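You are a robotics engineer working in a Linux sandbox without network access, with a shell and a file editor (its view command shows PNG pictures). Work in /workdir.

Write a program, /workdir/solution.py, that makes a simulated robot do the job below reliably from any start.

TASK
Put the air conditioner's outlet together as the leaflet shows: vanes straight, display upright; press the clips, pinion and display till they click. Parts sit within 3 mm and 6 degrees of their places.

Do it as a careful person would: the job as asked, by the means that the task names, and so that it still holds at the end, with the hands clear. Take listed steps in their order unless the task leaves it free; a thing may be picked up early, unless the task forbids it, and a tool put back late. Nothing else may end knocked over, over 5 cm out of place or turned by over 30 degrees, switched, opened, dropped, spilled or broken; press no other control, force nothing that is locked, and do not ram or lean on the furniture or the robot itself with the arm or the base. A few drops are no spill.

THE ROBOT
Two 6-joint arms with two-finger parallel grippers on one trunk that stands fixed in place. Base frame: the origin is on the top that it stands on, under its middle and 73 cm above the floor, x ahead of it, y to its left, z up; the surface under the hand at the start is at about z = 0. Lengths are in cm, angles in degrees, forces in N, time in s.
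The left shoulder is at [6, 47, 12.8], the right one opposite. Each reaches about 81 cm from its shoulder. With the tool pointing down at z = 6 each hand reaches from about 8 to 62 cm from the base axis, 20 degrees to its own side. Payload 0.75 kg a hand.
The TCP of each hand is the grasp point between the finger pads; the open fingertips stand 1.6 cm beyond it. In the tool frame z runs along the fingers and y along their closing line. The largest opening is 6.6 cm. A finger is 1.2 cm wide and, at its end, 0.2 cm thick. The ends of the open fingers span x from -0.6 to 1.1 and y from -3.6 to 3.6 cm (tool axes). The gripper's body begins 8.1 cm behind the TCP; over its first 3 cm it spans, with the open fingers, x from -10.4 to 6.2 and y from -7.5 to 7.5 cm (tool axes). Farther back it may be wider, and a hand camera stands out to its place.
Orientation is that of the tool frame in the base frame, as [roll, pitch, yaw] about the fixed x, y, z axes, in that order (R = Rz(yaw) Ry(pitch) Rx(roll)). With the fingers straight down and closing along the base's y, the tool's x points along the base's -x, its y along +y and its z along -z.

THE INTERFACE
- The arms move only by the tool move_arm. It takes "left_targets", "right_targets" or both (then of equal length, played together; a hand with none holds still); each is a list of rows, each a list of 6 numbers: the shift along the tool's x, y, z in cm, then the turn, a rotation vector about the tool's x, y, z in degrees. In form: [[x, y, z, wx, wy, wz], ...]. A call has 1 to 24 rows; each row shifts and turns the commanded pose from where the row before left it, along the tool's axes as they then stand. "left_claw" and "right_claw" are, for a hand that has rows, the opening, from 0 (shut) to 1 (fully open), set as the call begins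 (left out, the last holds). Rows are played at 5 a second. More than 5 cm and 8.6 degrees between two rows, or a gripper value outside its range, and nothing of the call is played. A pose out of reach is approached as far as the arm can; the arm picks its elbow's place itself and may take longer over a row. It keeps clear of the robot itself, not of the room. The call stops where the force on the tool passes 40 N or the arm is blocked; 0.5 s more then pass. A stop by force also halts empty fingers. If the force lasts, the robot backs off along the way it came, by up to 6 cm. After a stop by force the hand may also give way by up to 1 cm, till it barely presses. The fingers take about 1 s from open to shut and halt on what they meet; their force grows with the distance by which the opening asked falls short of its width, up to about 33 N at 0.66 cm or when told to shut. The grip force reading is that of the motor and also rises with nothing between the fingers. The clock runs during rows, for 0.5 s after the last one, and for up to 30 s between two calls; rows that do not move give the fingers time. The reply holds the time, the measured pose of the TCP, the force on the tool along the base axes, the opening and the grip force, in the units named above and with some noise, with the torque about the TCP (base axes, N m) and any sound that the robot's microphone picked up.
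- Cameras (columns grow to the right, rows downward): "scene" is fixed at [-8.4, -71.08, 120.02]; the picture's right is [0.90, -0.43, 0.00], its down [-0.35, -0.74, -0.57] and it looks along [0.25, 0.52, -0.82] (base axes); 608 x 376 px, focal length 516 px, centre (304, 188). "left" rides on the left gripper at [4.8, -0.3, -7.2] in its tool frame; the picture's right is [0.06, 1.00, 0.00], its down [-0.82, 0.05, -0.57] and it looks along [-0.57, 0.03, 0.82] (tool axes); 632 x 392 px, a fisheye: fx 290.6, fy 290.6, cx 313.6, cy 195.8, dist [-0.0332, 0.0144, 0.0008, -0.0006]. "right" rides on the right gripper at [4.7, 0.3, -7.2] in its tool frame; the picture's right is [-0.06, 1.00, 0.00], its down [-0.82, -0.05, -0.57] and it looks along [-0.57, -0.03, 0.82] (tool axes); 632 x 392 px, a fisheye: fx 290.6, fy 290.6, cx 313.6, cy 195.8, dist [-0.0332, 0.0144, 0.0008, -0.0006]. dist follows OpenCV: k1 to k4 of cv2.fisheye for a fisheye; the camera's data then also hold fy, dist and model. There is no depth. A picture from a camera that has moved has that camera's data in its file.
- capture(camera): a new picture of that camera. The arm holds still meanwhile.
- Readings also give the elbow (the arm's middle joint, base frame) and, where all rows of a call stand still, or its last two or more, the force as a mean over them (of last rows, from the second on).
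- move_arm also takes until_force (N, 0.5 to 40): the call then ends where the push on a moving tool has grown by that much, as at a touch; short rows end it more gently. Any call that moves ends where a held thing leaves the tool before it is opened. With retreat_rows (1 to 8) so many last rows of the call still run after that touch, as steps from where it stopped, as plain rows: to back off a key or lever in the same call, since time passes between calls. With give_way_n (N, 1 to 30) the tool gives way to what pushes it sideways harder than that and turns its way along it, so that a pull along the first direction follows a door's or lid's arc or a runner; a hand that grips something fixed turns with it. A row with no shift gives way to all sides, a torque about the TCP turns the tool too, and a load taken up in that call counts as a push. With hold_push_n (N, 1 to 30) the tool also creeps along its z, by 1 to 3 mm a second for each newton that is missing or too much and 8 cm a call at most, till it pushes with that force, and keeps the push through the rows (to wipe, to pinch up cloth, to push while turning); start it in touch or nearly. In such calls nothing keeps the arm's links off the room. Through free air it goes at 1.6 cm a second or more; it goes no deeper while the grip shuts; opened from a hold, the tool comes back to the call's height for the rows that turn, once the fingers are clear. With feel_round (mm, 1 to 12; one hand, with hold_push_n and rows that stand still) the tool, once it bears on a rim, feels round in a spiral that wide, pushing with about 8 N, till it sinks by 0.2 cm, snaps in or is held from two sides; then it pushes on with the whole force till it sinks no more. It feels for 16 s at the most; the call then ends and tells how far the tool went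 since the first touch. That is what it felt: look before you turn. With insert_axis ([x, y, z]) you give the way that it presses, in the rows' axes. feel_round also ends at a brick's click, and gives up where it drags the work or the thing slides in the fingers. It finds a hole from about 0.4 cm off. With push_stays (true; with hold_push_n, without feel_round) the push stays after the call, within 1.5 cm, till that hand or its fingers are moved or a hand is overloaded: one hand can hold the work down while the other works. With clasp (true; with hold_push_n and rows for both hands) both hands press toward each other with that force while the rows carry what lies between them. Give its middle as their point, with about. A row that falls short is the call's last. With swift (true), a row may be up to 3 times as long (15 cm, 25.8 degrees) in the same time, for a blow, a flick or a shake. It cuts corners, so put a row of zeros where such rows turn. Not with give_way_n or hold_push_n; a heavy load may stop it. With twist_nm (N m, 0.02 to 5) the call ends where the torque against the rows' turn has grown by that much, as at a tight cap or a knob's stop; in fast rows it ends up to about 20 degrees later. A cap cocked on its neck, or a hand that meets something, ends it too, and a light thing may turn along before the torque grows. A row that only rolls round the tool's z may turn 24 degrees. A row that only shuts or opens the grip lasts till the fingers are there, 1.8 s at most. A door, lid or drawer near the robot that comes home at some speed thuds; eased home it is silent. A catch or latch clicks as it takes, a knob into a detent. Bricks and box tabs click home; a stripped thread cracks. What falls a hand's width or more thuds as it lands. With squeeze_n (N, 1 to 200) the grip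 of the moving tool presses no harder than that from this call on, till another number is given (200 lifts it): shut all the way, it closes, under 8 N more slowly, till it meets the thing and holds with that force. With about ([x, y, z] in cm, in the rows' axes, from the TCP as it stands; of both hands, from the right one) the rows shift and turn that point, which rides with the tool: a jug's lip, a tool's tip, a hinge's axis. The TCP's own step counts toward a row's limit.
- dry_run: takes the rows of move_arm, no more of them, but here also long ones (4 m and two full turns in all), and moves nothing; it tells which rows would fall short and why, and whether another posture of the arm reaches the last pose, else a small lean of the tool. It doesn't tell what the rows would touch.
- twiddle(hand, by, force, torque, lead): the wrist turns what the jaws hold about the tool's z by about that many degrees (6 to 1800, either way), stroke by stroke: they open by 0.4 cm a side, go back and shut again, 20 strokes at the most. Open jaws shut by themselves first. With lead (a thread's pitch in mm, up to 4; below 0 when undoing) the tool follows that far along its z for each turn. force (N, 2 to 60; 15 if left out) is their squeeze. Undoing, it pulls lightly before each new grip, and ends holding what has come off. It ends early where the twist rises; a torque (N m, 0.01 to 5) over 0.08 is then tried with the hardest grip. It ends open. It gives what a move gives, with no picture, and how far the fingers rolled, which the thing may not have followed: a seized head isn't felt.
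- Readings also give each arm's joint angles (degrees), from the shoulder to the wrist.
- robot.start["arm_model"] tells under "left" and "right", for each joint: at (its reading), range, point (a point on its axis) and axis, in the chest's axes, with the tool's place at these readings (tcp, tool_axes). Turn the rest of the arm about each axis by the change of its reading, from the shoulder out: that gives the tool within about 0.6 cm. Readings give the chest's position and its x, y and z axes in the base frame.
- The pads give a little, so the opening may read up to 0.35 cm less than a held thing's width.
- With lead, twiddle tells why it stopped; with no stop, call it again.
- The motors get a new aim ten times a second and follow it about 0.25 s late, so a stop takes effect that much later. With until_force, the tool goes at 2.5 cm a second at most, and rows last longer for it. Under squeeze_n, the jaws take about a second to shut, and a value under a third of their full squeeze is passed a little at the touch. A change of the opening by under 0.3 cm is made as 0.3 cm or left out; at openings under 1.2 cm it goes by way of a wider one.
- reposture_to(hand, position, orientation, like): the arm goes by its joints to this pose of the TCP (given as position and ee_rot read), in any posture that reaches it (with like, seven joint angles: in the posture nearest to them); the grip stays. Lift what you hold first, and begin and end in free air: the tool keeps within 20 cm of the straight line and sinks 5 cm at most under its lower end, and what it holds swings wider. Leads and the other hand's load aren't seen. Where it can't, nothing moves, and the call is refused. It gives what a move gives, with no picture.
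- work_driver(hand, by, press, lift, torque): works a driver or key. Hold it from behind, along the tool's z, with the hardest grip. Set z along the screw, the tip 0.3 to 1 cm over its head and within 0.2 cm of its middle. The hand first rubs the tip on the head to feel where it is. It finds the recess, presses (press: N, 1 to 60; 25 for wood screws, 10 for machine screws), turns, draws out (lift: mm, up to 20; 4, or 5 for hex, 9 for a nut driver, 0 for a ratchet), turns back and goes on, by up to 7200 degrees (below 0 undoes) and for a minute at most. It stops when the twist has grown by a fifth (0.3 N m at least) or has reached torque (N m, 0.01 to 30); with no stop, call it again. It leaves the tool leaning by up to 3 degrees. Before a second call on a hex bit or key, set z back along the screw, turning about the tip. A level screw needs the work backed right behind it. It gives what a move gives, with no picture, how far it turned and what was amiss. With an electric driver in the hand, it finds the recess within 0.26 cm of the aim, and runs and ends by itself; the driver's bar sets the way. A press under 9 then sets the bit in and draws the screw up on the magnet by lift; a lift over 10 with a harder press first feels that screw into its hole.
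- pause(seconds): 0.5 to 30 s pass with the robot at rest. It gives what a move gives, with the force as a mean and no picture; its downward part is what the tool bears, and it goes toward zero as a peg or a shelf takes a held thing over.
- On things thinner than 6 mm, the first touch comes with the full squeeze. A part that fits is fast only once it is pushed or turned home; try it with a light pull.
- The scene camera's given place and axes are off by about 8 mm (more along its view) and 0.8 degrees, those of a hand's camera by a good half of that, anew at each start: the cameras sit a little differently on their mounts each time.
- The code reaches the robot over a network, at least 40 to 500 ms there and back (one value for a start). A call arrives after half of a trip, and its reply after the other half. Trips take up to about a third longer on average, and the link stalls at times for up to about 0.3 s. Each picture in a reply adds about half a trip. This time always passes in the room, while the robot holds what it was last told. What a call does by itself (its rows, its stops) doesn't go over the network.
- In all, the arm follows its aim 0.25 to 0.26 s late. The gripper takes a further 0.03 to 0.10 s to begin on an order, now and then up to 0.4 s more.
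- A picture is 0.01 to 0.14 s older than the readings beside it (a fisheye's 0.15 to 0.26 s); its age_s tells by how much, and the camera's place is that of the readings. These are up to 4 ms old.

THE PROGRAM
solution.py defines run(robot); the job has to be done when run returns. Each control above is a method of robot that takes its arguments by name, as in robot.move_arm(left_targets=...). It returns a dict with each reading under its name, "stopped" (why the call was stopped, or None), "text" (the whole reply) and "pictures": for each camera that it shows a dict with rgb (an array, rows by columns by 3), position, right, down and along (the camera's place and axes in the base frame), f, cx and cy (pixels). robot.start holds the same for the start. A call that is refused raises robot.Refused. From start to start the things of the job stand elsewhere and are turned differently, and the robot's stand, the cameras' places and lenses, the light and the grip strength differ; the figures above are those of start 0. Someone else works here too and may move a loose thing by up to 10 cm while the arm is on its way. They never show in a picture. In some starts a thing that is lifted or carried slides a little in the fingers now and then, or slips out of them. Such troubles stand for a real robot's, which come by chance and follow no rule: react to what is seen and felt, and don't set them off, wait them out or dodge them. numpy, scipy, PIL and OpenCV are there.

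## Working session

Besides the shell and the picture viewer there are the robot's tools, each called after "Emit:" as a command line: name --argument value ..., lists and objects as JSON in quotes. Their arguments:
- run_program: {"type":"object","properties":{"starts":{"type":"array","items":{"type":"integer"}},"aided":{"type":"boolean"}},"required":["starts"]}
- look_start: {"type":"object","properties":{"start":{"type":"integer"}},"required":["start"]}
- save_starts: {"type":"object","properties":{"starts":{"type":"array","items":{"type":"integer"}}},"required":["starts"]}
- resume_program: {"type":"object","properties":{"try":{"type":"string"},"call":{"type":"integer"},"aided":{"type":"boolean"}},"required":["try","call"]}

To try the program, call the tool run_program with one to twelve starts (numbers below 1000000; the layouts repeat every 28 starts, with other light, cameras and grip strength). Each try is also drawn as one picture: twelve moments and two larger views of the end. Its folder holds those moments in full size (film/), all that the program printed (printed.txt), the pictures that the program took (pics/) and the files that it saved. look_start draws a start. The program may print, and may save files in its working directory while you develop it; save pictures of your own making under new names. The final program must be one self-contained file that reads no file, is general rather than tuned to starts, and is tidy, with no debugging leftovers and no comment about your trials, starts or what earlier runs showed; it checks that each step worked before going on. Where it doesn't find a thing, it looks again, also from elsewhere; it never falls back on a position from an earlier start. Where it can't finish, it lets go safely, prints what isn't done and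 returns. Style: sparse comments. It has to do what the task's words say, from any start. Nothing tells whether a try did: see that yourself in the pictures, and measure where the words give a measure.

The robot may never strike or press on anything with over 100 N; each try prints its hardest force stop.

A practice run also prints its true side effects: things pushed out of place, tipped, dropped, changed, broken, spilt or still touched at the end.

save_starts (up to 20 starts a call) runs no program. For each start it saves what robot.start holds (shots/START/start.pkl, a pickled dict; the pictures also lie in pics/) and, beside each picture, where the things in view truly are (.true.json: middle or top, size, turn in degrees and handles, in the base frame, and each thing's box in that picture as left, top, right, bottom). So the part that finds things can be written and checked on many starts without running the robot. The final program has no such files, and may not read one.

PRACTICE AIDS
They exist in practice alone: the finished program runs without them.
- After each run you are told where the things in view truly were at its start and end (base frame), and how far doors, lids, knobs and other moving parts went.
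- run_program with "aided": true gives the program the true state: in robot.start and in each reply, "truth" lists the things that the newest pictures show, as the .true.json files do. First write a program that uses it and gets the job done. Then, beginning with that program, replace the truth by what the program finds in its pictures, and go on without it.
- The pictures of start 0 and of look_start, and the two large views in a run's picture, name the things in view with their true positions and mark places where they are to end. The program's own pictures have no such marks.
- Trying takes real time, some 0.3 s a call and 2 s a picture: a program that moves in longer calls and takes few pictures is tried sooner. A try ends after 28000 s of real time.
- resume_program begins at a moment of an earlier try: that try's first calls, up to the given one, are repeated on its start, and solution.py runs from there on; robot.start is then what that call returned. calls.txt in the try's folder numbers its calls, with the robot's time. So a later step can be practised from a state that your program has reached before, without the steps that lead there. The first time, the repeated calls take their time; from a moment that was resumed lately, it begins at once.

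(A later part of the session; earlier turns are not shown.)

```bash
cd /workdir && ls && wc -l src/*.py && cat build.py && cat src/a_geometry.py src/b_parts.py src/e_arm.py
```

```text
__pycache__
build.py
debug.py
dev.py
ed.py
kin.py
lib0.py
pics
runs
shots
slips.py
solution.py
src
src_v1
src_v2
src_v3
src_v4
src_v5
src_v6
src_v7
src_v8
src_v9
start0
tmp
tools_m.py
   264 src/a_geometry.py
   204 src/b_parts.py
   224 src/c_vision.py
   244 src/d_find.py
   301 src/e_arm.py
   229 src/f_bench.py
   164 src/g_scout.py
   127 src/h_plan.py
   210 src/i_hands.py
   139 src/j_job.py
  2106 total
import glob,sys
src=''.join(open(f).read() for f in sorted(glob.glob('/workdir/src/[a-y]_*.py')))
for extra in sys.argv[1:]: src+='\n\n'+open(extra).read()
open('/workdir/solution.py','w').write(src)
from collections import namedtuple
from contextlib import suppress
from functools import cached_property, lru_cache
from itertools import product

import cv2
import numpy as np
from scipy.linalg import block_diag
from scipy.spatial import ConvexHull
from scipy.spatial.transform import Rotation

X, Y, Z = np.eye(3)
norm = np.linalg.norm


# ---------------------------------------------------------------- poses (4 x 4, cm, degrees)

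def move(x, y=None, z=None):
    T = np.eye(4)
    T[:3, 3] = x if y is None else (x, y, z)
    return T


def turn(axis, degrees, about=(0, 0, 0)):
    T = np.eye(4)
    T[:3, :3] = Rotation.from_rotvec(np.asarray(axis, float) * degrees, degrees=True).as_matrix()
    T[:3, 3] = about - T[:3, :3] @ about
    return T


def inv(T):
    out = np.eye(4)
    out[:3, :3] = T[:3, :3].T
    out[:3, 3] = -T[:3, :3].T @ T[:3, 3]
    return out


def apply(T, points):
    return np.asarray(points, float) @ T[:3, :3].T + T[:3, 3]


def rotvec(R):
    return Rotation.from_matrix(R[:3, :3]).as_rotvec(degrees=True)


def nudge(v, about):
    """The motion that shifts the point `about` by v[:3] and turns round it by v[3:]."""
    return move(v[:3]) @ turn(v[3:], 1, np.asarray(about, float))


def nudges(v, about):
    out = np.tile(np.eye(4), (len(v), 1, 1))
    out[:, :3, :3] = Rotation.from_rotvec(v[:, 3:], degrees=True).as_matrix()
    out[:, :3, 3] = v[:, :3] + about - (out[:, :3, :3] @ np.asarray(about)[..., None])[..., 0]
    return out


def swivel(a, b):
    """The least turn that takes direction a to direction b."""
    axis = np.cross(a, b)
    return turn(unit(axis if norm(axis) > 1e-6 else np.cross(a, (.6, .8, 0) if abs(a[2]) > .1 else Z)), angle(a, b))


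def gap(A, B, about=None):
    """The six numbers v for which nudge(v, about) @ A is B."""
    about = A[:3, 3] if about is None else about
    D = B @ inv(A)
    return np.r_[apply(D, about) - about, rotvec(D)]


def dot(a, b):
    return sum(a[..., i] * b[..., i] for i in range(a.shape[-1]))


def unit(v):
    v = np.asarray(v, float)
    return v / (norm(v, axis=-1, keepdims=True) + 1e-12)


def wrap(degrees, period=360):
    return (degrees + period / 2) % period - period / 2


def heading(v):
    return np.degrees(np.arctan2(v[1], v[0]))


def flat(T):
    """The level pose on the table under T."""
    return move(*T[:2, 3], 0) @ turn(Z, heading(T[:3, 0]))


def angle(a, b):
    return np.degrees(np.arccos(np.clip(unit(a) @ unit(b), -1, 1)))


# ---------------------------------------------------------------- shapes made of convex solids

class Solid:
    """The convex hull of two matching rings of corners."""

    def __init__(self, ring0, ring1, colour, round_=False):
        a, b = np.asarray(ring0, float), np.asarray(ring1, float)
        n = len(a)
        self.corners = np.vstack([a, b])
        self.centre = (self.corners.min(0) + self.corners.max(0)) / 2
        self.radius = norm(self.corners - self.centre, axis=1).max()
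        self.colour, self.round = np.asarray(colour, float), round_
        a2, b2 = np.roll(a, -1, 0), np.roll(b, -1, 0)
        normals = unit(np.vstack([np.cross(b2 - a, b - a2), np.cross(a, a2).sum(0), np.cross(b, b2).sum(0)]))
        anchors = np.vstack([(a + a2 + b + b2) / 4, a.mean(0), b.mean(0)])
        normals *= np.sign(((anchors - self.corners.mean(0)) * normals).sum(1))[:, None]
        self.normals, self.offsets = normals, (normals * anchors).sum(1)
        self.edges = []
        for i in range(n):
            self.edges += [(a[i], a2[i], i, n, False), (b[i], b2[i], i, n + 1, False)]
            bend = angle(normals[i], normals[(i - 1) % n])
            self.edges.append((a[i], b[i], i, (i - 1) % n, round_ and bend < 50))

    def moved(self, T):
        return Solid(*np.split(apply(T, self.corners), 2), self.colour, self.round)

    def distance(self, points):
        return (self.normals @ points.T - self.offsets[:, None]).max(0)


def prism(outline, lo, hi, colour, axis=2, round_=False):
    outline = np.asarray(outline, float)
    return Solid(np.insert(outline, axis, lo, 1), np.insert(outline, axis, hi, 1), colour, round_)


def box(x0, x1, y0, y1, z0, z1, colour):
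    return prism([(x0, y0), (x1, y0), (x1, y1), (x0, y1)], z0, z1, colour)


def rod(u, v, r0, lo, hi, colour, r1=None, axis=2, sides=16):
    t = np.arange(sides) * 2 * np.pi / sides
    ring = np.c_[np.cos(t), np.sin(t)] * (1 + 1.6 / sides ** 2)
    r1 = r0 if r1 is None else r1
    return Solid(np.insert((u, v) + r0 * ring, axis, lo, 1), np.insert((u, v) + r1 * ring, axis, hi, 1), colour, True)


class Shape:
    def __init__(self, solids, spacing=0.12, counts=None, rough=0.0):
        self.solids, self.rough = solids, rough
        self.corners = np.vstack([s.corners for s in solids])
        self.lo, self.hi = self.corners.min(0), self.corners.max(0)
        self.centre, self.radius = (self.lo + self.hi) / 2, norm(self.hi - self.lo) / 2
        self.centres = np.array([s.centre for s in solids])
        self.radii = np.array([s.radius for s in solids])
        edges = [(a, b, s.normals[i], s.normals[j], soft) for s in solids for a, b, i, j, soft in s.edges]
        a, b, n1, n2, soft = (np.array(column) for column in zip(*edges))
        length = norm(b - a, axis=1)
        if counts is None:
            counts = np.maximum(1, np.round(np.minimum(length, 2 + (length - 2) / 3) / spacing)).astype(int)
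        self.counts = counts
        e = np.repeat(np.arange(len(a)), counts)
        t = np.concatenate([(np.arange(c) + .5) / c for c in counts])
        self.points = a[e] + t[:, None] * (b - a)[e]
        self.tangents, self.n1, self.n2, self.soft = unit(b - a)[e], n1[e], n2[e], soft[e]
        self.outer = self.distance(self.points) > -.01

    def distance(self, points):
        return np.min([s.distance(points) for s in self.solids], axis=0)

    @cached_property
    def skin(self):
        """Points spread over the surface, with their normals, their colours and the area each stands for."""
        rng, found = np.random.default_rng(0), []
        hulls = [ConvexHull(s.corners) for s in self.solids]
        shares = np.array([h.area for h in hulls]) ** .7
        for solid, hull, share in zip(self.solids, hulls, shares / shares.sum()):
            facets, n = hull.points[hull.simplices], int(900 * share) + 1
            areas = norm(np.cross(facets[:, 1] - facets[:, 0], facets[:, 2] - facets[:, 0]), axis=1)
            i = np.searchsorted(areas.cumsum() / areas.sum(), (np.arange(n) + .5) / n)
            points = (rng.dirichlet((1, 1, 1), n)[..., None] * facets[i]).sum(1)
            found.append(np.c_[points, hull.equations[i, :3], np.tile([*solid.colour, hull.area / n], (n, 1))])
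        found = rng.permutation(np.vstack(found))
        found = found[self.distance(found[:, :3] + .005 * found[:, 3:6]) > 0]
        return found[:, :3], found[:, 3:6], found[:, 6:9], found[:, 9]

    @cached_property
    def stances(self):
        """The poses in which it can lie on a table, and how likely each is."""
        volumes = [ConvexHull(s.corners).volume for s in self.solids]
        middle = np.average([s.corners.mean(0) for s in self.solids], 0, volumes)
        planes = ConvexHull(self.corners).equations
        poses, odds = [], []
        for plane in np.unique(planes.round(5), axis=0):
            height = -plane[:3] @ middle - plane[3]
            if (planes @ [*(middle + height * plane[:3]), 1]).max() < 1e-3:
                poses.append(move(0, 0, height) @ swivel(plane[:3], -Z) @ move(-middle))
                odds.append(ConvexHull(apply(poses[-1], self.corners)[self.corners @ plane[:3] + plane[3] > -.02, :2]).volume)
        return np.array(poses), np.sqrt(odds) / np.sqrt(odds).sum()


class Body:
    def __init__(self, shape, pose):
        self.shape, self.pose = shape, pose

    @property
    def middle(self):
        return apply(self.pose, self.shape.centre)

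    def distance(self, points, reach=3.0):
        """Signed distance of points from the body, capped at `reach`."""
        local = apply(inv(self.pose), points)
        out = np.full(len(local), reach)
        near = np.flatnonzero(((local > self.shape.lo - reach) & (local < self.shape.hi + reach)).all(1))
        if len(near):
            out[near] = np.minimum(reach, self.shape.distance(local[near]))
        return out


def clearance(ours, theirs, reach=2.0):
    """The least distance between two sets of bodies, capped at `reach`."""
    least = reach
    for a in ours:
        for b in theirs:
            if norm(a.middle - b.middle) < a.shape.radius + b.shape.radius + reach:
                for one, other in ((a, b), (b, a)):
                    least = min(least, one.distance(apply(other.pose, other.shape.points[::2]), reach).min())
    return least


def lowest(bodies):
    return min(apply(b.pose, b.shape.corners)[:, 2].min() for b in bodies)


def cast(origin, rays, bodies):
    """For each ray: how far it gets, the index of the body hit (-1: the table) and the colour seen."""
    depth = np.where(rays[:, 2] < -1e-3, -origin[2] / np.minimum(rays[:, 2], -1e-3), 1e3)
    which = np.full(len(rays), -1)
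    colour = np.tile(TABLE, (len(rays), 1))
    for k, body in enumerate(bodies):
        shape, back = body.shape, inv(body.pose)
        o, d = apply(back, origin), rays @ back[:3, :3].T
        c = shape.centre - o
        near = np.flatnonzero(c @ c - np.maximum(d @ c, 0) ** 2 < shape.radius ** 2)
        if not len(near):
            continue
        c = shape.centres - o
        close = c @ d[near].T > np.sqrt(np.maximum(dot(c, c) - shape.radii ** 2, 0))[:, None]
        close[dot(c, c) < shape.radii ** 2] = True
        for j in np.flatnonzero(close.any(1)):
            solid, i = shape.solids[j], near[close[j]]
            slope = solid.normals @ d[i].T + 1e-12
            t = (solid.offsets - solid.normals @ o)[:, None] / slope
            entry = np.where(slope < 0, t, -1e9)
            first = entry.max(0)
            hit = (first < np.where(slope > 0, t, 1e9).min(0)) & (first > 0) & (first < depth[i])
            i = i[hit]
            depth[i], which[i] = first[hit], k
            colour[i] = shaded(solid.colour, solid.normals @ body.pose[2, :3])[entry[:, hit].argmax(0)]
    return depth, which, colour


def shaded(colour, up):
    """Polished steel mirrors the table, except where it faces up."""
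    mirrored = (colour == STEEL).all(-1) * np.clip((.6 - up) / .25, 0, 1)
    return (colour + mirrored[..., None] * (.65 * TABLE - colour)) * (.55 + .45 * np.maximum(up, -.4))[..., None]


TABLE, STEEL = np.array([105., 78, 60]), np.array([152., 147, 132])


# ---------------------------------------------------------------- the parts
# Housing axes: x toward its tall wall, y toward the display, z up. Each part's axes are parallel to
# these when it is in its place.

WHITE, FLOOR, GREY, BLACK = (200, 200, 200), (130, 132, 136), (130, 132, 136), (43, 40, 36)
BLUE, WOOD, CREAM, BRASS = (76, 113, 163), (185, 150, 98), (202, 190, 161), (143, 110, 54)
PAPER = (170, 162, 150)
DECK = .8
PEG_X, PEG_TOP = 1.38, 2.49
PEG_Y = [12.75, 9.25, 5.75, 2.25, -2.25, -5.75, -9.25, -12.75]
POST_X, POST_Y, POST_TOP = -3.22, 15.1, 3.8
SLOT, RIM = 2.6, 1.59
CRANK = 3.0
MOTOR_AT, DISPLAY_AT = (2.58, -18.06), (1.78, 18.06)


def housing_shape():
    s = [box(-6.42, 6.42, -20.2, 20.2, 0, DECK, WHITE), box(-6.03, 6.02, -14.3, 14.3, DECK, DECK + .01, FLOOR),
         box(6.02, 6.42, -20.2, 20.2, DECK, 2.89, WHITE), box(-6.42, -6.03, -14.38, 14.38, DECK, 2.76, WHITE)]
    s += [rod(PEG_X, y, .215, DECK, PEG_TOP, WHITE, sides=10) for y in PEG_Y]
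    for side in (-1, 1):
        y0, y1 = side * POST_Y - .58, side * POST_Y + .58
        s += [box(POST_X - .99, POST_X + .99, y0, y1, DECK, SLOT, WHITE),
              box(POST_X - .99, POST_X - .41, y0, y1, SLOT, POST_TOP, WHITE),
              box(POST_X + .41, POST_X + .99, y0, y1, SLOT, POST_TOP, WHITE),
              box(6.42, 8.35, side * 17 - 1.2, side * 17 + 1.2, 0, .5, (170, 170, 176))]
    (x, y), (u, v) = DISPLAY_AT, MOTOR_AT
    rims = [(x - 3.19, x - 2.85, y - 1.97, y + 1.97), (x + 2.85, x + 3.19, y - 1.97, y + 1.97),
            (x - 2.85, x + 2.85, y - 1.97, y - 1.63), (x - 2.85, x + 2.85, y + 1.63, y + 1.97),
            (u - 3.41, u - 2.9, v - 1.96, v + 1.96), (u + 1.45, u + 1.96, v - 1.96, v + 1.96),
            (u - 2.9, u + 1.45, v - 1.96, v - 1.45), (u - 2.9, u + 1.45, v + 1.45, v + 1.96),
            (u - 2.9, u - 1.45, v - 1.45, v - .8), (u - 2.9, u - 1.45, v + .8, v + 1.45)]
    return Shape(s + [box(*rim, DECK, RIM, WHITE) for rim in rims])


def vane_shape():
    blade = [(-1.38, 2.25), (1.77, 2.25), (1.77, 5.15), (1.43, 5.48), (-1.04, 4.87), (-1.38, 4.53)]
    return Shape([rod(0, 0, .64, 0, 2.07, BLACK), rod(0, 0, .64, 2.07, 2.56, BLACK, .13),
                  prism(blade, -.118, .118, BLACK, axis=1), box(.3, 3.77, -.118, .118, 0, 2.98, BLACK),
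                  rod(CRANK, 0, .49, 2.98, 3.18, BLACK, sides=12), rod(CRANK, 0, .205, 3.18, 4.12, BLACK, sides=8),
                  rod(CRANK, 0, .205, 4.12, 4.36, BLACK, .05, sides=8)])


def bar_shape():
    ends = [-6.2] + [(i - 1.5) * 3.5 + k * .33 for i in range(4) for k in (-1, 1)] + [6.2]
    s = [box(-.65, -.33, -6.2, 6.2, 0, .4, GREY), box(.33, .65, -6.2, 6.2, 0, .4, GREY)]
    s += [box(-.33, .33, a, b, 0, .4, GREY) for a, b in zip(ends[::2], ends[1::2])]
    return Shape(s + [box(-.45, .45, -.64, .64, .4, 2.4, GREY)])


def flap_shape():
    section = [(-3.69, -.24), (-3.69, -.15), (-2.4, .4), (-.8, .66), (.2, .5), (.8, .08), (.8, -.2), (-1, -.35)]
    return Shape([prism(section, -14.13, 14.13, WHITE, axis=1, round_=True),
                  rod(0, 0, .28, -16, -14.1, WHITE, axis=1, sides=12), rod(0, 0, .28, 14.1, 16, WHITE, axis=1, sides=12)])


def clip_shape():
    return Shape([box(-1.35, 1.35, -.6, .6, 1.06, 1.5, BLUE), box(-1.35, -1.07, -.6, .6, 0, 1.06, BLUE),
                  box(1.07, 1.35, -.6, .6, 0, 1.06, BLUE)], .07)


def motor_shape():
    return Shape([box(-2.21, -1.1, -.75, .75, 0, 1.67, (42, 64, 116)), rod(0, 0, 1.4, 0, 1.9, STEEL, sides=24),
                  rod(0, 0, .45, 1.9, 2.1, BRASS), rod(0, 0, .25, 2.1, 2.9, BRASS, sides=12)])


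def pinion_shape():
    return Shape([rod(0, 0, .25, 0, .01, BLACK), rod(0, 0, .65, .005, .86, CREAM), rod(0, 0, 1.07, .86, 1.7, CREAM, sides=24)],
                 rough=.04)
< truncated lines 377-502 >
...f, where):
        self.pose, self.seat, self.lost_at, self.fallen = None, None, where * (1, 1, 0), True

    def miss(self):
        """Notes that it could not be taken. After three times it is sought anew, first elsewhere."""
        self.misses.append(self.middle)
        if len(self.misses) % 3 == 0:
            self.lose(self.middle)


# ---------------------------------------------------------------- one arm

STILL = [0.0] * 6
BASE_POSTS = np.array([(3.45, 2.5), (3.45, -2.5), (-2.1, 3.95), (-2.1, -3.95)])
FINGER_MARKS = Shape(fingers_shape(.02).solids, 2.5).points
PALM_MARKS = np.array([*product((-1.3, 1.3), (-7.7, 7.7), [-8.1]), (-11.2, -2.3, -9.7), (-11.2, 2.3, -9.7), (6.2, 0, -8.4)])


def facing(yaw, lean=0.0):
    """Fingers down, then tipped by `lean` toward the heading `yaw`; the camera rides on the near side."""
    return turn(Z, yaw) @ turn(Y, 180 - lean)


def opened(points, opening):
    """Points of the shut fingers, for one opening or for each of many."""
    return points + np.asarray(opening)[..., None, None] / 2 * np.sign(points) * Y


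class Trouble(Exception):
    """A step has failed. `blame` is what it costs to try it the same way again."""

    def __init__(self, text, blame=3):
        super().__init__(text)
        self.blame = blame


class Arm:
    """An arm with soft joints. `pose` is where the tool truly is, as far as the pictures have told."""

    OPEN = 6.6

    def __init__(self, robot, side):
        self.robot, self.side = robot, side
        model = robot.start['arm_model'][side]
        points = np.array(model['point'])
        self.sign = np.sign(model['axis'][0][2])
        self.shoulder = points[1] + robot.start['chest position']
        self.upper, self.fore = norm(points[3] - points[1]), norm(points[5] - points[3])
        self.hand = norm(model['tcp'] - points[5])
        self.crook = angle(points[3] - points[1], Z) * np.sign(
            np.cross(Z, points[3] - points[1]) @ model['axis'][1]) - model['at'][1]
        self.limits = np.delete(np.array(model['range'], float), 2, 0)
        self.fixes, self.offsets, self.learnt = [], np.zeros(6), None
        self.held, self.grip, self.support, self.tints = None, None, None, []
        self.drags, self.clicks, self.failures = [6.0], 0, 0
        self.read(robot.start)
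        self.aim = self.q + self.slack(self.q).mean(0)
        self.mount = inv(self.chain(self.q)[0]) @ camera_pose(robot.start['pictures'][side])

    # kinematics

    def chain(self, q):
        """The tool's pose for joint angles q, and a point and an axis for each joint."""
        s, c = self.sign, np.radians(self.crook)
        links = [(Z * s, (0, 0, 0)), (Y, (self.upper * np.sin(c), 0, self.upper * np.cos(c))), (Y, (0, 0, 0)),
                 (Z * s, (0, 0, self.fore)), (Y, (0, 0, 0)), (Z * s, (0, 0, self.hand))]
        turns = Rotation.from_rotvec([axis * a for (axis, _), a in zip(links, q)], degrees=True).as_matrix()
        R, p, joints = np.eye(3), self.shoulder, []
        for (axis, link), step in zip(links, turns):
            joints.append((p, R @ axis))
            R = R @ step
            p = p + R @ link
        T = move(p)
        T[:3, :3] = R
        return T, np.array(joints)

    def solve(self, T):
        """Joint angles for a pose, or for each of a stack of poses."""
        x, y, z = (T[..., :3, 3] - self.hand * T[..., :3, 2] - self.shoulder).T
        r, bearing = np.hypot(x, y), heading((x, y))
        far = np.clip(np.hypot(r, z), 8, self.upper + self.fore - .01)
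        lean = np.arctan2(r, z) - np.arccos(np.minimum((self.upper ** 2 + far ** 2 - self.fore ** 2) / (2 * self.upper * far), 1))
        fore = np.degrees(np.arctan2(r - self.upper * np.sin(lean), z - self.upper * np.cos(lean)))
        M = (Rotation.from_euler('ZY', np.transpose([bearing, fore]), degrees=True).inv().as_matrix() @ T[..., :3, :3]).T
        lift = np.degrees(lean) - self.crook
        return np.transpose([self.sign * bearing, lift, fore - lift, self.sign * heading(M[2]),
                             np.degrees(np.arccos(np.clip(M[2, 2], -1, 1))), self.sign * heading((-M[0, 2], M[1, 2]))])

    def jacobian(self, q, about):
        joints = self.chain(q)[1]
        return np.vstack([np.radians(np.cross(joints[:, 1], about - joints[:, 0])).T, joints[:, 1].T])

    # what the readings miss: joint offsets, sag, a base offset and a smooth remainder

    DEVIATION = np.array([2, 1.2, 1.2, 2.5, 2, 2.5] + [.6] * 4 + [1.2, 1.2, .1] + [.05] * 3 + [.3] * 3)
    REMAINDER = np.diag([.08] * 3 + [.2] * 3) ** 2

    def features(self, q):
        T, joints = self.chain(q + self.offsets)
        J = self.jacobian(q + self.offsets, T[:3, 3])
        lever = np.cross(T[:3, 3] - 11 * T[:3, 2] - joints[1:5, 0], -Z)
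        sag = (lever * joints[1:5, 1]).sum(1) / (50, 30, 9, 9)
        return T, np.hstack([J, J[:, 1:5] * sag, np.eye(6)[:, :3], np.kron(np.eye(2), T[:3, :3])]) * self.DEVIATION

    def likeness(self, q):
        return np.exp(-((np.array([fix[0] for fix in self.fixes]) - q) ** 2).sum(1) / (2 * 25 ** 2))

    def learn(self, pose, cov):
        """Takes in that the tool is now at `pose`."""
        noise = cov + np.diag([.012] * 3 + [.04] * 3) ** 2
        apart = [fix for fix in self.fixes if abs(fix[0] - self.q).max() > 2.5]
        self.fixes = apart[:6] + apart[6:][-34:] + [(self.q, pose, noise)]
        self.digest()

    def digest(self):
        for _ in range(2 if len(self.fixes) < 8 else 1):
            if self.learnt:
                self.offsets = self.learnt[3][:6]
            poses, A = zip(*(self.features(fix[0]) for fix in self.fixes))
            A = np.vstack(A)
            y = np.concatenate([gap(T, fix[1]) for T, fix in zip(poses, self.fixes)])
            y += A[:, :6] @ (self.offsets / self.DEVIATION[:6])
            K = A @ A.T + np.kron([self.likeness(fix[0]) for fix in self.fixes], self.REMAINDER)
            K = np.linalg.inv(K + block_diag(*[fix[2] for fix in self.fixes]))
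            self.learnt = A, K, K @ y, A.T @ K @ y * self.DEVIATION
        self.pose = self.predict(self.q)

    def predict(self, q, doubt=False):
        T, a = self.features(q)
        cov = a @ a.T + self.REMAINDER
        if self.learnt:
            A, K, weights, _ = self.learnt
            k = a @ A.T + np.kron(self.likeness(q), self.REMAINDER)
            T = nudge(k @ weights - a[:, :6] @ (self.offsets / self.DEVIATION[:6]), T[:3, 3]) @ T
            cov = cov - k @ K @ k.T
        return cov if doubt else T

    def joints_for(self, T):
        q = self.solve(T) - self.offsets
        for _ in range(2):
            q = self.solve(T @ inv(self.predict(q)) @ self.chain(q)[0])
        return q

    def in_range(self, q, margin=0):
        lo = np.maximum(self.limits[:, 0] + 5, (-180, -180, 30, -110, 18, -180))
        hi = np.minimum(self.limits[:, 1] - 5, (180, 180, 165, 110, 180, 180))
        return ((q > lo + margin) & (q < hi - margin)).all(-1)

    def strain(self, poses, opening):
        """How awkward it is to come down to each of these poses."""
        q, above = (self.solve(move(rise * Z) @ poses) - self.offsets for rise in (0, 5))
        reach, leeway = norm(poses[:, :2, 3] - self.shoulder[:2], axis=1), self.leeway(poses, opening)
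        cost = (q[:, 5] / 110) ** 2 + (q[:, 3] / 60) ** 2 + np.maximum(abs(q[:, 2] - 97) - 37, 0) / 6 + (reach / 58) ** 4
        cost += 5 * np.maximum(1.3 - leeway, 0) ** 2
        return np.where(self.in_range(q, 4) & self.in_range(above, 4) & (leeway > -.4), cost, np.inf)

    def leeway(self, poses, opening):
        """How far the hand is from the zone round its base that the robot, going by its readings, keeps it out of."""
        spots = np.reshape(poses, (-1, 4, 4))[:, :3, 3]
        spot = spots[norm(spots - self.shoulder, axis=1).argmin()]
        if norm((spot - self.shoulder)[:2]) > 30:
            return np.full(np.shape(poses)[:-2], 9.0)
        upright = move(spot) @ facing(self.bearing(spot))
        origin = self.shoulder * (1, 1, 0) - gap(upright, self.chain(self.joints_for(upright))[0], spot + 4 * Z)[:3]
        turns, places = np.swapaxes(poses[..., :3, :3], -1, -2), poses[..., None, :3, 3] - origin
        x, y, z = np.moveaxis(np.concatenate([opened(FINGER_MARKS, opening) @ turns, PALM_MARKS @ turns], -2) + places, -1, 0)
        beside, over = np.min([np.hypot(x - u, y - v) for u, v in BASE_POSTS], 0) - 5.35, z - 7.9
        return np.where(np.minimum(beside, over) > 0, np.hypot(beside, over), np.maximum(beside, over)).min(-1) - 1.8

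    def outward(self, T):
        return unit((T[:3, 3] - self.shoulder) * (1, 1, 0))

    def bearing(self, point):
        return heading(point[:2] - self.shoulder[:2])

    # moving

    def read(self, reply):
        self.reply = reply
        heard = ' '.join(line for line in reply.get('text', '').splitlines() if line.startswith('heard'))
        self.clicks += 'snap' in heard or 'click' in heard
        T = move(reply[self.side + '_position'])
        T[:3, :3] = Rotation.from_euler('xyz', reply[self.side + '_ee_rot'], degrees=True).as_matrix()
        q = np.delete(np.array(reply[self.side + '_joint angles'], float), 2)
        F = self.chain(q)[0]
        scale = np.repeat([.01, .06], 3)
        J = self.jacobian(q, F[:3, 3]) / scale[:, None]
        self.q = q + np.linalg.solve(J.T @ J + np.eye(6) / .06 ** 2, J.T @ (gap(F, T) / scale))
        self.pose = self.predict(self.q)
        self.width = reply[self.side + '_gripper_width']
        self.force = np.array(reply.get(self.side + '_mean force', reply[self.side + '_ft_force']), float)
        self.moment = np.array(reply[self.side + '_moment'], float)

    def slack(self, q):
        """How far each joint's aim lies from it while its angle shrinks, and while it grows."""
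        reach = self.upper * np.sin(np.radians(q[1] + self.crook)) + self.fore * np.sin(np.radians(q[1] + q[2]))
        return np.array([[-.08, -.038 * reach, -.66, -.08, -.1, -.05], [.08, -.007 * reach, 0, .08, .1, .05]])

    def rows(self, poses, pace=1.0):
        rows = []
        for A, B in zip(poses, poses[1:]):
            D = inv(A) @ B
            n = int(max(norm(D[:3, 3]) / 4.9, norm(rotvec(D)) / 8.5) / pace) + 1
            for i in range(n):
                shift = turn(rotvec(D), -i / n)[:3, :3] @ D[:3, 3] / n
                rows.append([float(v) for v in (*shift, *rotvec(D) / n)])
        return rows

    def send(self, rows, aim, free=True, **options):
        """Plays rows that end at the joint aims `aim`. Returns why they stopped, if they did."""
        for i in range(0, len(rows), 24):
            self.read(self.robot.move_arm(**{self.side + '_targets': rows[i:i + 24]}, **options))
            if self.reply['stopped']:
                self.aim = self.q
                return self.reply['stopped']
        self.aim = self.q + np.clip(aim - self.q, *self.slack(self.q) + [[-.3], [.3]]) if free else aim

    def play(self, path, pace=1.0, **options):
        """Follows a list of joint angles, taking up each joint's slack."""
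        aims, last = [self.aim], self.q
        lag = np.clip(self.aim - self.q, *self.slack(self.q))
        for q in path:
            lag = np.clip(lag + 8 * (q - last), *self.slack(q))
            aims.append(q + lag)
            last = q
        return self.send(self.rows([self.chain(q)[0] for q in aims], pace) + [STILL], aims[-1], **options)

    def line(self, T, step=1.0, start=None):
        """Joint angles along the straight way to T."""
        start = self.pose if start is None else start
        v = gap(start, T)
        n = int(max(norm(v[:3]) / step, norm(v[3:]) / (3 * step))) + 1
        return [self.joints_for(nudge(v * (i + 1) / n, start[:3, 3]) @ start) for i in range(n)]

    def shift(self, v, about, free=False):
        """Moves the aim, wherever it is, by the six numbers v."""
        aim = self.aim + self.joints_for(nudge(np.array(v, float), about) @ self.pose) - self.joints_for(self.pose)
        return self.send(self.rows([self.chain(q)[0] for q in (self.aim, aim)]) + [STILL] * 2, aim, free)

    @property
    def empty(self):
        return self.width < .06

    @property
    def barred(self):
        return "robot's body" in self.reply['text']

    @property
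    def burden(self):
        """The upward force on the tool that would account for the shoulder's torque."""
        origin, axis = self.chain(self.q)[1][1]
        lever = np.cross(axis, self.pose[:3, 3] - origin)
        return (lever @ self.force + 100 * axis @ self.moment) / lever[2]

    @property
    def push(self):
        return self.burden - np.percentile(self.drags[-60:], 70)

    def steer(self, T, point=PAD, step=.2, gain=.7, push=None):
        """Goes up or down to T in short steps, which the joints follow closely, each correcting the course.

        With `push` it ends where it is held back by that force. Returns the height that is left.
        """
        def miss():
            return gap(self.pose, T, apply(self.pose, point))

        way = np.sign(miss()[2])
        for _ in range(int(abs(miss()[2]) / step) + 10):
            v, before = miss(), self.q
            if way * v[2] < .04 or self.push > (push or 15):
                break
            v = np.r_[gain * v[:2], way * min(step, way * v[2] + .05), gain * v[3:]]
            if self.shift(v, apply(self.pose, point), not push) or self.barred:
                break
            if not push and ((self.q - before)[1:3] > (.15, .05)).all():
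                self.drags.append(self.burden)
        return -miss()[2]

    def relax(self):
        """Takes back the push on what the tool stands on."""
        for _ in range(4):
            if self.push > 1:
                self.shift([0, 0, (self.push + 2) / 25, 0, 0, 0], self.pose[:3, 3])

    def press(self, force, floor, heard):
        """Pushes down ever harder, up to `force` and no lower than `floor`, till more than `heard` clicks are counted."""
        for _ in range(30):
            if self.clicks > heard or self.force[2] > force or self.pose[2, 3] < floor[2, 3]:
                break
            if self.shift([0, 0, -.12, 0, 0, 0], self.pose[:3, 3]):
                break
        self.relax()

    def feel_round(self):
        """Lets the robot seek the hole in what it holds, from where that bears on a rim."""
        self.send([STILL] * 3, self.aim, hold_push_n=8, feel_round=2, insert_axis=(-self.pose[2, :3]).tolist())

    def rise(self, height):
        self.relax()
        return self.play(self.line(move(height * Z) @ self.pose, .5))

    def set_fingers(self, opening, squeeze=200):
        rows = [STILL] * int(3 + abs(opening - self.width) / 1.2)
        claw = float(np.clip(opening / self.OPEN, 0, 1))
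        self.send(rows, self.aim, False, squeeze_n=squeeze, **{self.side + '_claw': claw})

    def capture(self):
        self.read(self.robot.pause(seconds=.5))
        return View(self.robot.capture(camera=self.side)['pictures'][self.side], self.pose @ self.mount)
```

```bash
cd /workdir && cat src/i_hands.py
```

```text
# ---------------------------------------------------------------- picking up and putting down

class Handler(Planner):
    def room_to_open(self, arm, pose):
        return min(self.room(arm, pose, opening) for opening in {round(w) for w in np.linspace(arm.width, arm.OPEN, 4)})

    def hover(self, arm, T, part):
        """Brings the hand over T, to where the fingers can open without touching anything."""
        self.park(self.arms[arm is self.left])
        for margin in (1, 2.5):
            for rise in np.arange(2, 9, .5):
                above = move(rise * Z) @ T
                for _ in range(3):
                    above = move(max(margin - arm.leeway(above, arm.OPEN), 0) * arm.outward(T)) @ above
                if lowest(hand(above, arm.OPEN)) > part.middle[2] + 1.5 and self.room_to_open(arm, above) > .9:
                    break
            path = self.route(arm, above)
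            if path:
                break
        self.follow(arm, path)

    def open_above(self, arm, least=0.0):
        """Rises by `least`, or as far as it takes to open the fingers without touching anything, and opens them."""
        for rise in least + np.arange(0, 8, .5):
            if self.room_to_open(arm, move(rise * Z) @ arm.pose) > .6:
                break
        if rise:
            arm.rise(rise)
        arm.set_fingers(arm.OPEN)

    def confirm(self, arm, part):
        """Looks for the part under the hand. Says whether it lies as was thought."""
        before, view = part.pose, self.look(arm)
        if part in self.stock() and not self.follow_tray(view) and not part.faint:
            part.faint = True
            self.find_tray(self.tray.pose @ move(TRAY.centre * X))
            return False
        if not self.track(arm, view, part, least=.25 if part.faint else .4):
            part.faint = self.inspect(part, 40) or self.inspect(part, -40)
            if not part.faint:
                part.lose(part.middle)
            return False
        part.pose = min((part.pose @ twin for twin in part.kind.twins), key=lambda T: norm(gap(before, T)[3:]))
        moved = gap(before, part.pose, apply(before, part.shape.centre))
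        return norm(moved[:3]) < .8 and norm(moved[3:5]) < 6 and (abs(moved[5]) < 8 or part.kind is PINIONS)

    def pick(self, part, step):
        """Takes hold of a part and lifts it."""
        arm = step.arm
        self.hover(arm, part.pose @ step.grasp, part)
        if arm.width < arm.OPEN - .3:
            arm.set_fingers(arm.OPEN)
        if not self.confirm(arm, part):
            raise Trouble('the %s does not lie as was thought' % part.kind.name, .7)
        goal, others = part.pose @ step.grasp, self.things(part)
        openings = [min(step.width + spare, arm.OPEN) for spare in (1.8, 1.4, 1.0, .75)]
        roomy = [w for w in openings if clearance(hand(goal, w), others) > .35 and arm.leeway(goal, w) > 1]
        arm.set_fingers(max(roomy, default=openings[-1]))
        self.check_descent(arm, goal)
        top = apply(part.pose, part.shape.corners)[:, 2].max()
        clear = move(max(top + .4 - lowest(hand(goal, arm.width)[:1]), .8) * Z) @ goal
        arm.play(arm.line(move(.7 * Z) @ clear, .7))
        arm.steer(clear, step=.35)
        if arm.steer(goal, step=.3, push=4) > .3:
            blame = 20 if arm.barred else 1.5
            arm.rise(3)
            part.miss()
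            raise Trouble('the fingers could not get round the ' + part.kind.name, blame)
        arm.relax()
        arm.set_fingers(0)
        part.seat, part.handled, part.faint = None, True, False
        if arm.empty or abs(arm.width + .1 - step.width) > .15 + .2 * step.width:
            arm.set_fingers(max(openings[-2], arm.width + .6))
            arm.rise(3)
            part.miss()
            raise Trouble('the fingers missed the ' + part.kind.name, 1.5)
        arm.held, arm.grip, arm.support, arm.failures = part, inv(arm.pose) @ part.pose, None, 0
        part.misses, part.fallen = [], False
        arm.grip = move(-apply(arm.grip @ step.grasp, PAD)[1] * Y) @ arm.grip
        lifted = move(2.4 * Z) @ arm.pose
        if part.pose[2, 3] > .5 and part.kind is VANES:
            arm.rise(.3)
            arm.steer(lifted, step=.4)
        else:
            arm.rise(2.4)

    def match_grip(self, arm):
        """Looks how the part sits in the fingers. Returns how far it had turned, and how well the picture shows it."""
        view, things = self.look(arm), self.things()
        view.covers = hand(arm.pose, arm.width)[:1]
        if arm.empty:
            raise Trouble('the %s has slipped out' % arm.held.kind.name, 0)

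        def match(cov, tries, own=0.0):
            D = fit(view, self.load(arm), apply(arm.pose, PAD), cov, things, tries, (6, 4, 2.5))[0]
            return D, Outline(view, self.load(arm, D @ arm.pose), things).support(things, own)

        if arm.support:
            D, support = match(spread(arm.pose, [.02, .015, .04], [.4, 1, .4]), 0)
        else:
            D, support = match(spread(arm.pose, [.12, .05, .1], [1.5, 3, 1.5]), 2)
        usual = arm.support or .75
        for limit, drop, tilt in ((.87, .3, 8), (.6, .7, 25)):
            if support < limit * usual:
                loose, better = match(spread(flat(arm.pose), [drop / 2, .08, drop], [3, tilt, 3]), 6, .4)
                if better > max(support + .15, .7 * usual):
                    D, support = loose, better
        arm.grip, arm.support = inv(arm.pose) @ D @ arm.pose @ arm.grip, arm.support or support
        return norm(rotvec(D)), support

    def feel_grip(self, arm):
        turned, support = self.match_grip(arm)
        if turned > 9 or support < .33:
            raise Trouble('the %s has slid in the fingers' % arm.held.kind.name, .5)

    def take_stock(self, arm):
        """After a mishap: finds out, over bare table, whether and how the part is still held."""
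        part = arm.held
        with suppress(Trouble):
            if not arm.empty:
                self.stand_by(arm)
                arm.support = None
                if self.match_grip(arm)[1] < .45:
                    return self.shed(arm)
        part.pose = arm.pose @ arm.grip
        if arm.empty:
            arm.held = None
            part.lose(arm.pose[:3, 3])
            self.open_above(arm)

    def let_go(self, arm):
        part = arm.held
        arm.relax()
        part.pose, arm.held = arm.pose @ arm.grip, None
        arm.set_fingers(min(arm.width + 1.1, arm.OPEN))
        top = apply(part.pose, part.shape.corners)[:, 2].max()
        self.open_above(arm, max(top + 2 - lowest(hand(arm.pose, arm.width)[:1]), 2))

    def stand_by(self, arm):
        relief = Relief(self.things(), 1.0)
        for near in (arm.pose[:3, 3], self.rest(arm)[:3, 3] * (1, .6, 0)):
            spot = relief.bare_spot(near, .2)
            with suppress(Trouble):
                return self.travel(arm, move(spot + 7.5 * Z) @ facing(arm.bearing(spot)))

    def shed(self, arm):
        """Lowers what is held till it bears on something, however it sits in the fingers."""
        part = arm.held
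        arm.steer(move((1.2 - arm.pose[2, 3]) * Z) @ arm.pose, step=.3, push=3)
        self.let_go(arm)
        part.lose(arm.pose[:3, 3])

    def set_down(self, step):
        arm, part = step.arm, step.arm.held
        self.travel(arm, move(2.5 * Z) @ step.end @ inv(arm.grip))
        self.check_descent(arm, step.end @ inv(arm.grip))
        self.feel_grip(arm)
        sunk = lowest([Body(part.shape, step.place.pose)]) - lowest([Body(part.shape, step.end)])
        goal = move(sunk * Z) @ step.end @ inv(arm.grip)
        arm.play(arm.line(move(1.2 * Z) @ goal, .5))
        arm.steer(move(.5 * Z) @ goal, step=.35)
        arm.steer(move(-.4 * Z) @ goal, push=2.5)
        self.let_go(arm)
        part.pose = step.place.pose

    def insert(self, step):
        """Lowers the held part onto what guides it. Where it bears on a rim, it is tried a little to the side."""
        arm, part, kind = step.arm, step.arm.held, step.arm.held.kind
        heard, aside = arm.clicks, 0

        def over(height):
            return move(aside + height * Z) @ step.end @ inv(arm.grip)

        def height():
            return -gap(arm.pose, over(0), apply(arm.pose, foot))[2]

        self.travel(arm, over(kind.entry + 2.6))
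        self.check_descent(arm, over(0))
        self.feel_grip(arm)
        arm.play(arm.line(over(kind.entry + 1.4), .5))
        part.offered = step.final
        for attempt in range(3 if kind in (FLAPS, PINIONS) else 6):
            foot, aside = arm.grip[:3, 3], apply(turn(Z, 137.5 * attempt), X) * .075 * attempt ** .5
            arm.steer(over(kind.entry + .8), foot, .3)
            self.feel_grip(arm)
            arm.steer(over(kind.entry + .15), foot, .15)
            arm.steer(over(kind.entry - .45), foot, .15, push=5)
            if kind is PINIONS and height() >= kind.entry - .17:
                arm.feel_round()
            if height() < kind.entry - .17:
                if kind is FLAPS:  # a push would slide it along its bearings
                    arm.steer(over(.07), foot, .15, push=4)
                else:
                    arm.steer(over(-.15), foot, .25, .3, push=4)
                if kind.clicks and step.final:
                    arm.press(30, over(-.35), heard)
                    part.clicked = arm.clicks > heard
                elif height() > .2:
                    arm.steer(over(-.15), foot, .15, .3, push=9)
                if part.clicked if kind.clicks and step.final else height() < .25:
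                    self.let_go(arm)
                    part.pose = step.end if part.clicked else part.pose
                    return
                if height() < .25:
                    arm.rise(kind.entry + 1.6 - height())
                    raise Trouble('the %s did not click' % kind.name, 2)
            arm.rise(kind.entry + 1.6 - height())
        raise Trouble('the %s would not go in' % kind.name, 10 if kind is FLAPS else 4)
```

```bash
cd /workdir && cat src/j_job.py
```

```text
# ---------------------------------------------------------------- the job

class Fitter(Handler):
    def error(self, part, seat):
        """The motion from a seat to where the part is."""
        ends = [self.seat_pose(seat) @ twin for twin in part.kind.twins]
        v = min((gap(end, part.pose, apply(end, part.shape.centre)) for end in ends), key=lambda v: norm(v[3:]))
        return v * (1, 1, 1, 1, 1, part.kind is not PINIONS)

    def in_place(self, part, seat):
        if part.pose is None:
            return False
        v = self.error(part, seat)
        return norm(v[:2]) < .22 and abs(v[2]) < .35 and norm(v[3:5]) < 4.5 and abs(v[5]) < 4

    def occupant(self, seat):
        return next((p for p in self.parts if p.seat is seat), None)

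    def choose(self, seat):
        free = [p for p in self.parts if p.kind is seat.kind and p.seat is None]
        place = self.seat_pose(seat)[:3, 3]
        return min(free, key=lambda p: 1e3 if p.pose is None else norm(p.middle - place) - 20 * p.middle[2] * (p.kind is BARS))

    def advance(self, part, seat, aside=False):
        """Takes the part one step toward its seat. Returns the step if it was carried out."""
        holder = next((arm for arm in self.arms if arm.held), None)
        if part.pose is None:
            self.seek(part, seat)
        elif part.kind is FLAPS and not holder:
            if self.inspect(part) and not part.handled:
                self.flap_rest.pose = flat(part.pose)
        regrip = holder.failures > 1 if holder else part.kind is DISPLAYS and part.pose[2, 2] < .7
        step = self.plan(part, seat, aside or regrip)
        if step is None:
            if holder:
                self.stand_by(holder)
                self.shed(holder)
            elif self.inspect(part, 50 * (len(part.misses) % 3 - 1)):
                part.miss()
            else:
                part.lose(part.middle)
            return None
        arm, stage = step.arm, part.pose
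        try:
            if not arm.held:
                self.pick(part, step)
                self.feel_grip(arm)
            stage = step.end
            (self.insert if step.place.guided else self.set_down)(step)
            if not part.clicked:
                self.confirm(arm, part)
            return step
        except Trouble as trouble:
            print(trouble)
            self.mishaps.append((arm, stage @ step.grasp, trouble.blame))
            if arm.held:
                arm.failures += 1 <= trouble.blame <= 10
                self.take_stock(arm)

    def mount(self, seat):
        part = self.choose(seat)
        for _ in range(20):
            step = self.advance(part, seat)
            if step and step.final:
                if part.clicked if part.kind.clicks else self.in_place(part, seat):
                    part.seat = seat
                    return
                self.mishaps.append((step.arm, step.end @ step.grasp, 1))
            if part.kind is BARS and part.offered and part.pose is not None:
                self.set_aside(part)
                self.secure([s for s in VANE_SEATS if s.at[1] * seat.at[1] > 0])
            part.offered = False
        raise Trouble('the %s could not be put in' % seat.name)

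    def set_aside(self, part):
        seat = next(seat for seat in SEATS if seat.kind is part.kind and not self.occupant(seat))
        if not any(self.advance(part, seat, True) for _ in range(8)):
            raise Trouble('a %s could not be moved out of the way' % part.kind.name)

    def review(self, seats):
        """Looks at mounted parts again. Those that are off lose their seats."""
        middle = np.mean([self.seat_pose(seat)[:3, 3] for seat in seats], 0)
        arm = self.nearer(middle)
        self.overlook(arm, middle, 21)
        view = self.look(arm)
        for part in filter(None, map(self.occupant, seats)):
            if not (part.clicked or self.track(arm, view, part, least=.3) and self.in_place(part, part.seat)):
                if not any(self.inspect(part, swerve, .3) and self.in_place(part, part.seat) for swerve in (30, -30)):
                    part.seat = None

    def secure(self, seats):
        """Mounts what is missing of these seats, till a last look finds all in place."""
        for _ in range(4):
            for seat in seats:
                if not self.occupant(seat):
                    self.mount(seat)
            self.review(seats)
            if all(map(self.occupant, seats)):
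                return
        raise Trouble('some parts would not stay in place')

    def prepare(self):
        for arm in self.arms:
            self.calibrate(arm)
        self.settle_frame()
        self.survey()
        for part in self.things():
            if part in self.parts and (abs(apply(inv(self.housing.pose), part.middle)[:2]) < (7, 21)).all():
                self.set_aside(part)

    def assemble(self):
        for group in (SEATS[:4], SEATS[7:3:-1], SEATS[8:9], SEATS[9:10], SEATS[10:11]):
            self.secure(group)
        for seat in SEATS[11:]:
            self.mount(seat)
        for group in (SEATS[8:9], SEATS[9:10]):
            self.secure(group)

    def withdraw(self):
        for arm in self.arms:
            if arm.held:
                self.stand_by(arm)
                self.shed(arm)
            with suppress(Trouble):
                self.park(arm)


def run(robot):
    fitter = Fitter(robot)
    try:
        fitter.prepare()
        fitter.assemble()
    except Exception as trouble:
        print('Stopped:', trouble)
    fitter.withdraw()
    missing = [seat.name for seat in SEATS if not fitter.occupant(seat)]
    print('Not done: ' + ', '.join(missing) if missing else 'The outlet is put together.')
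```

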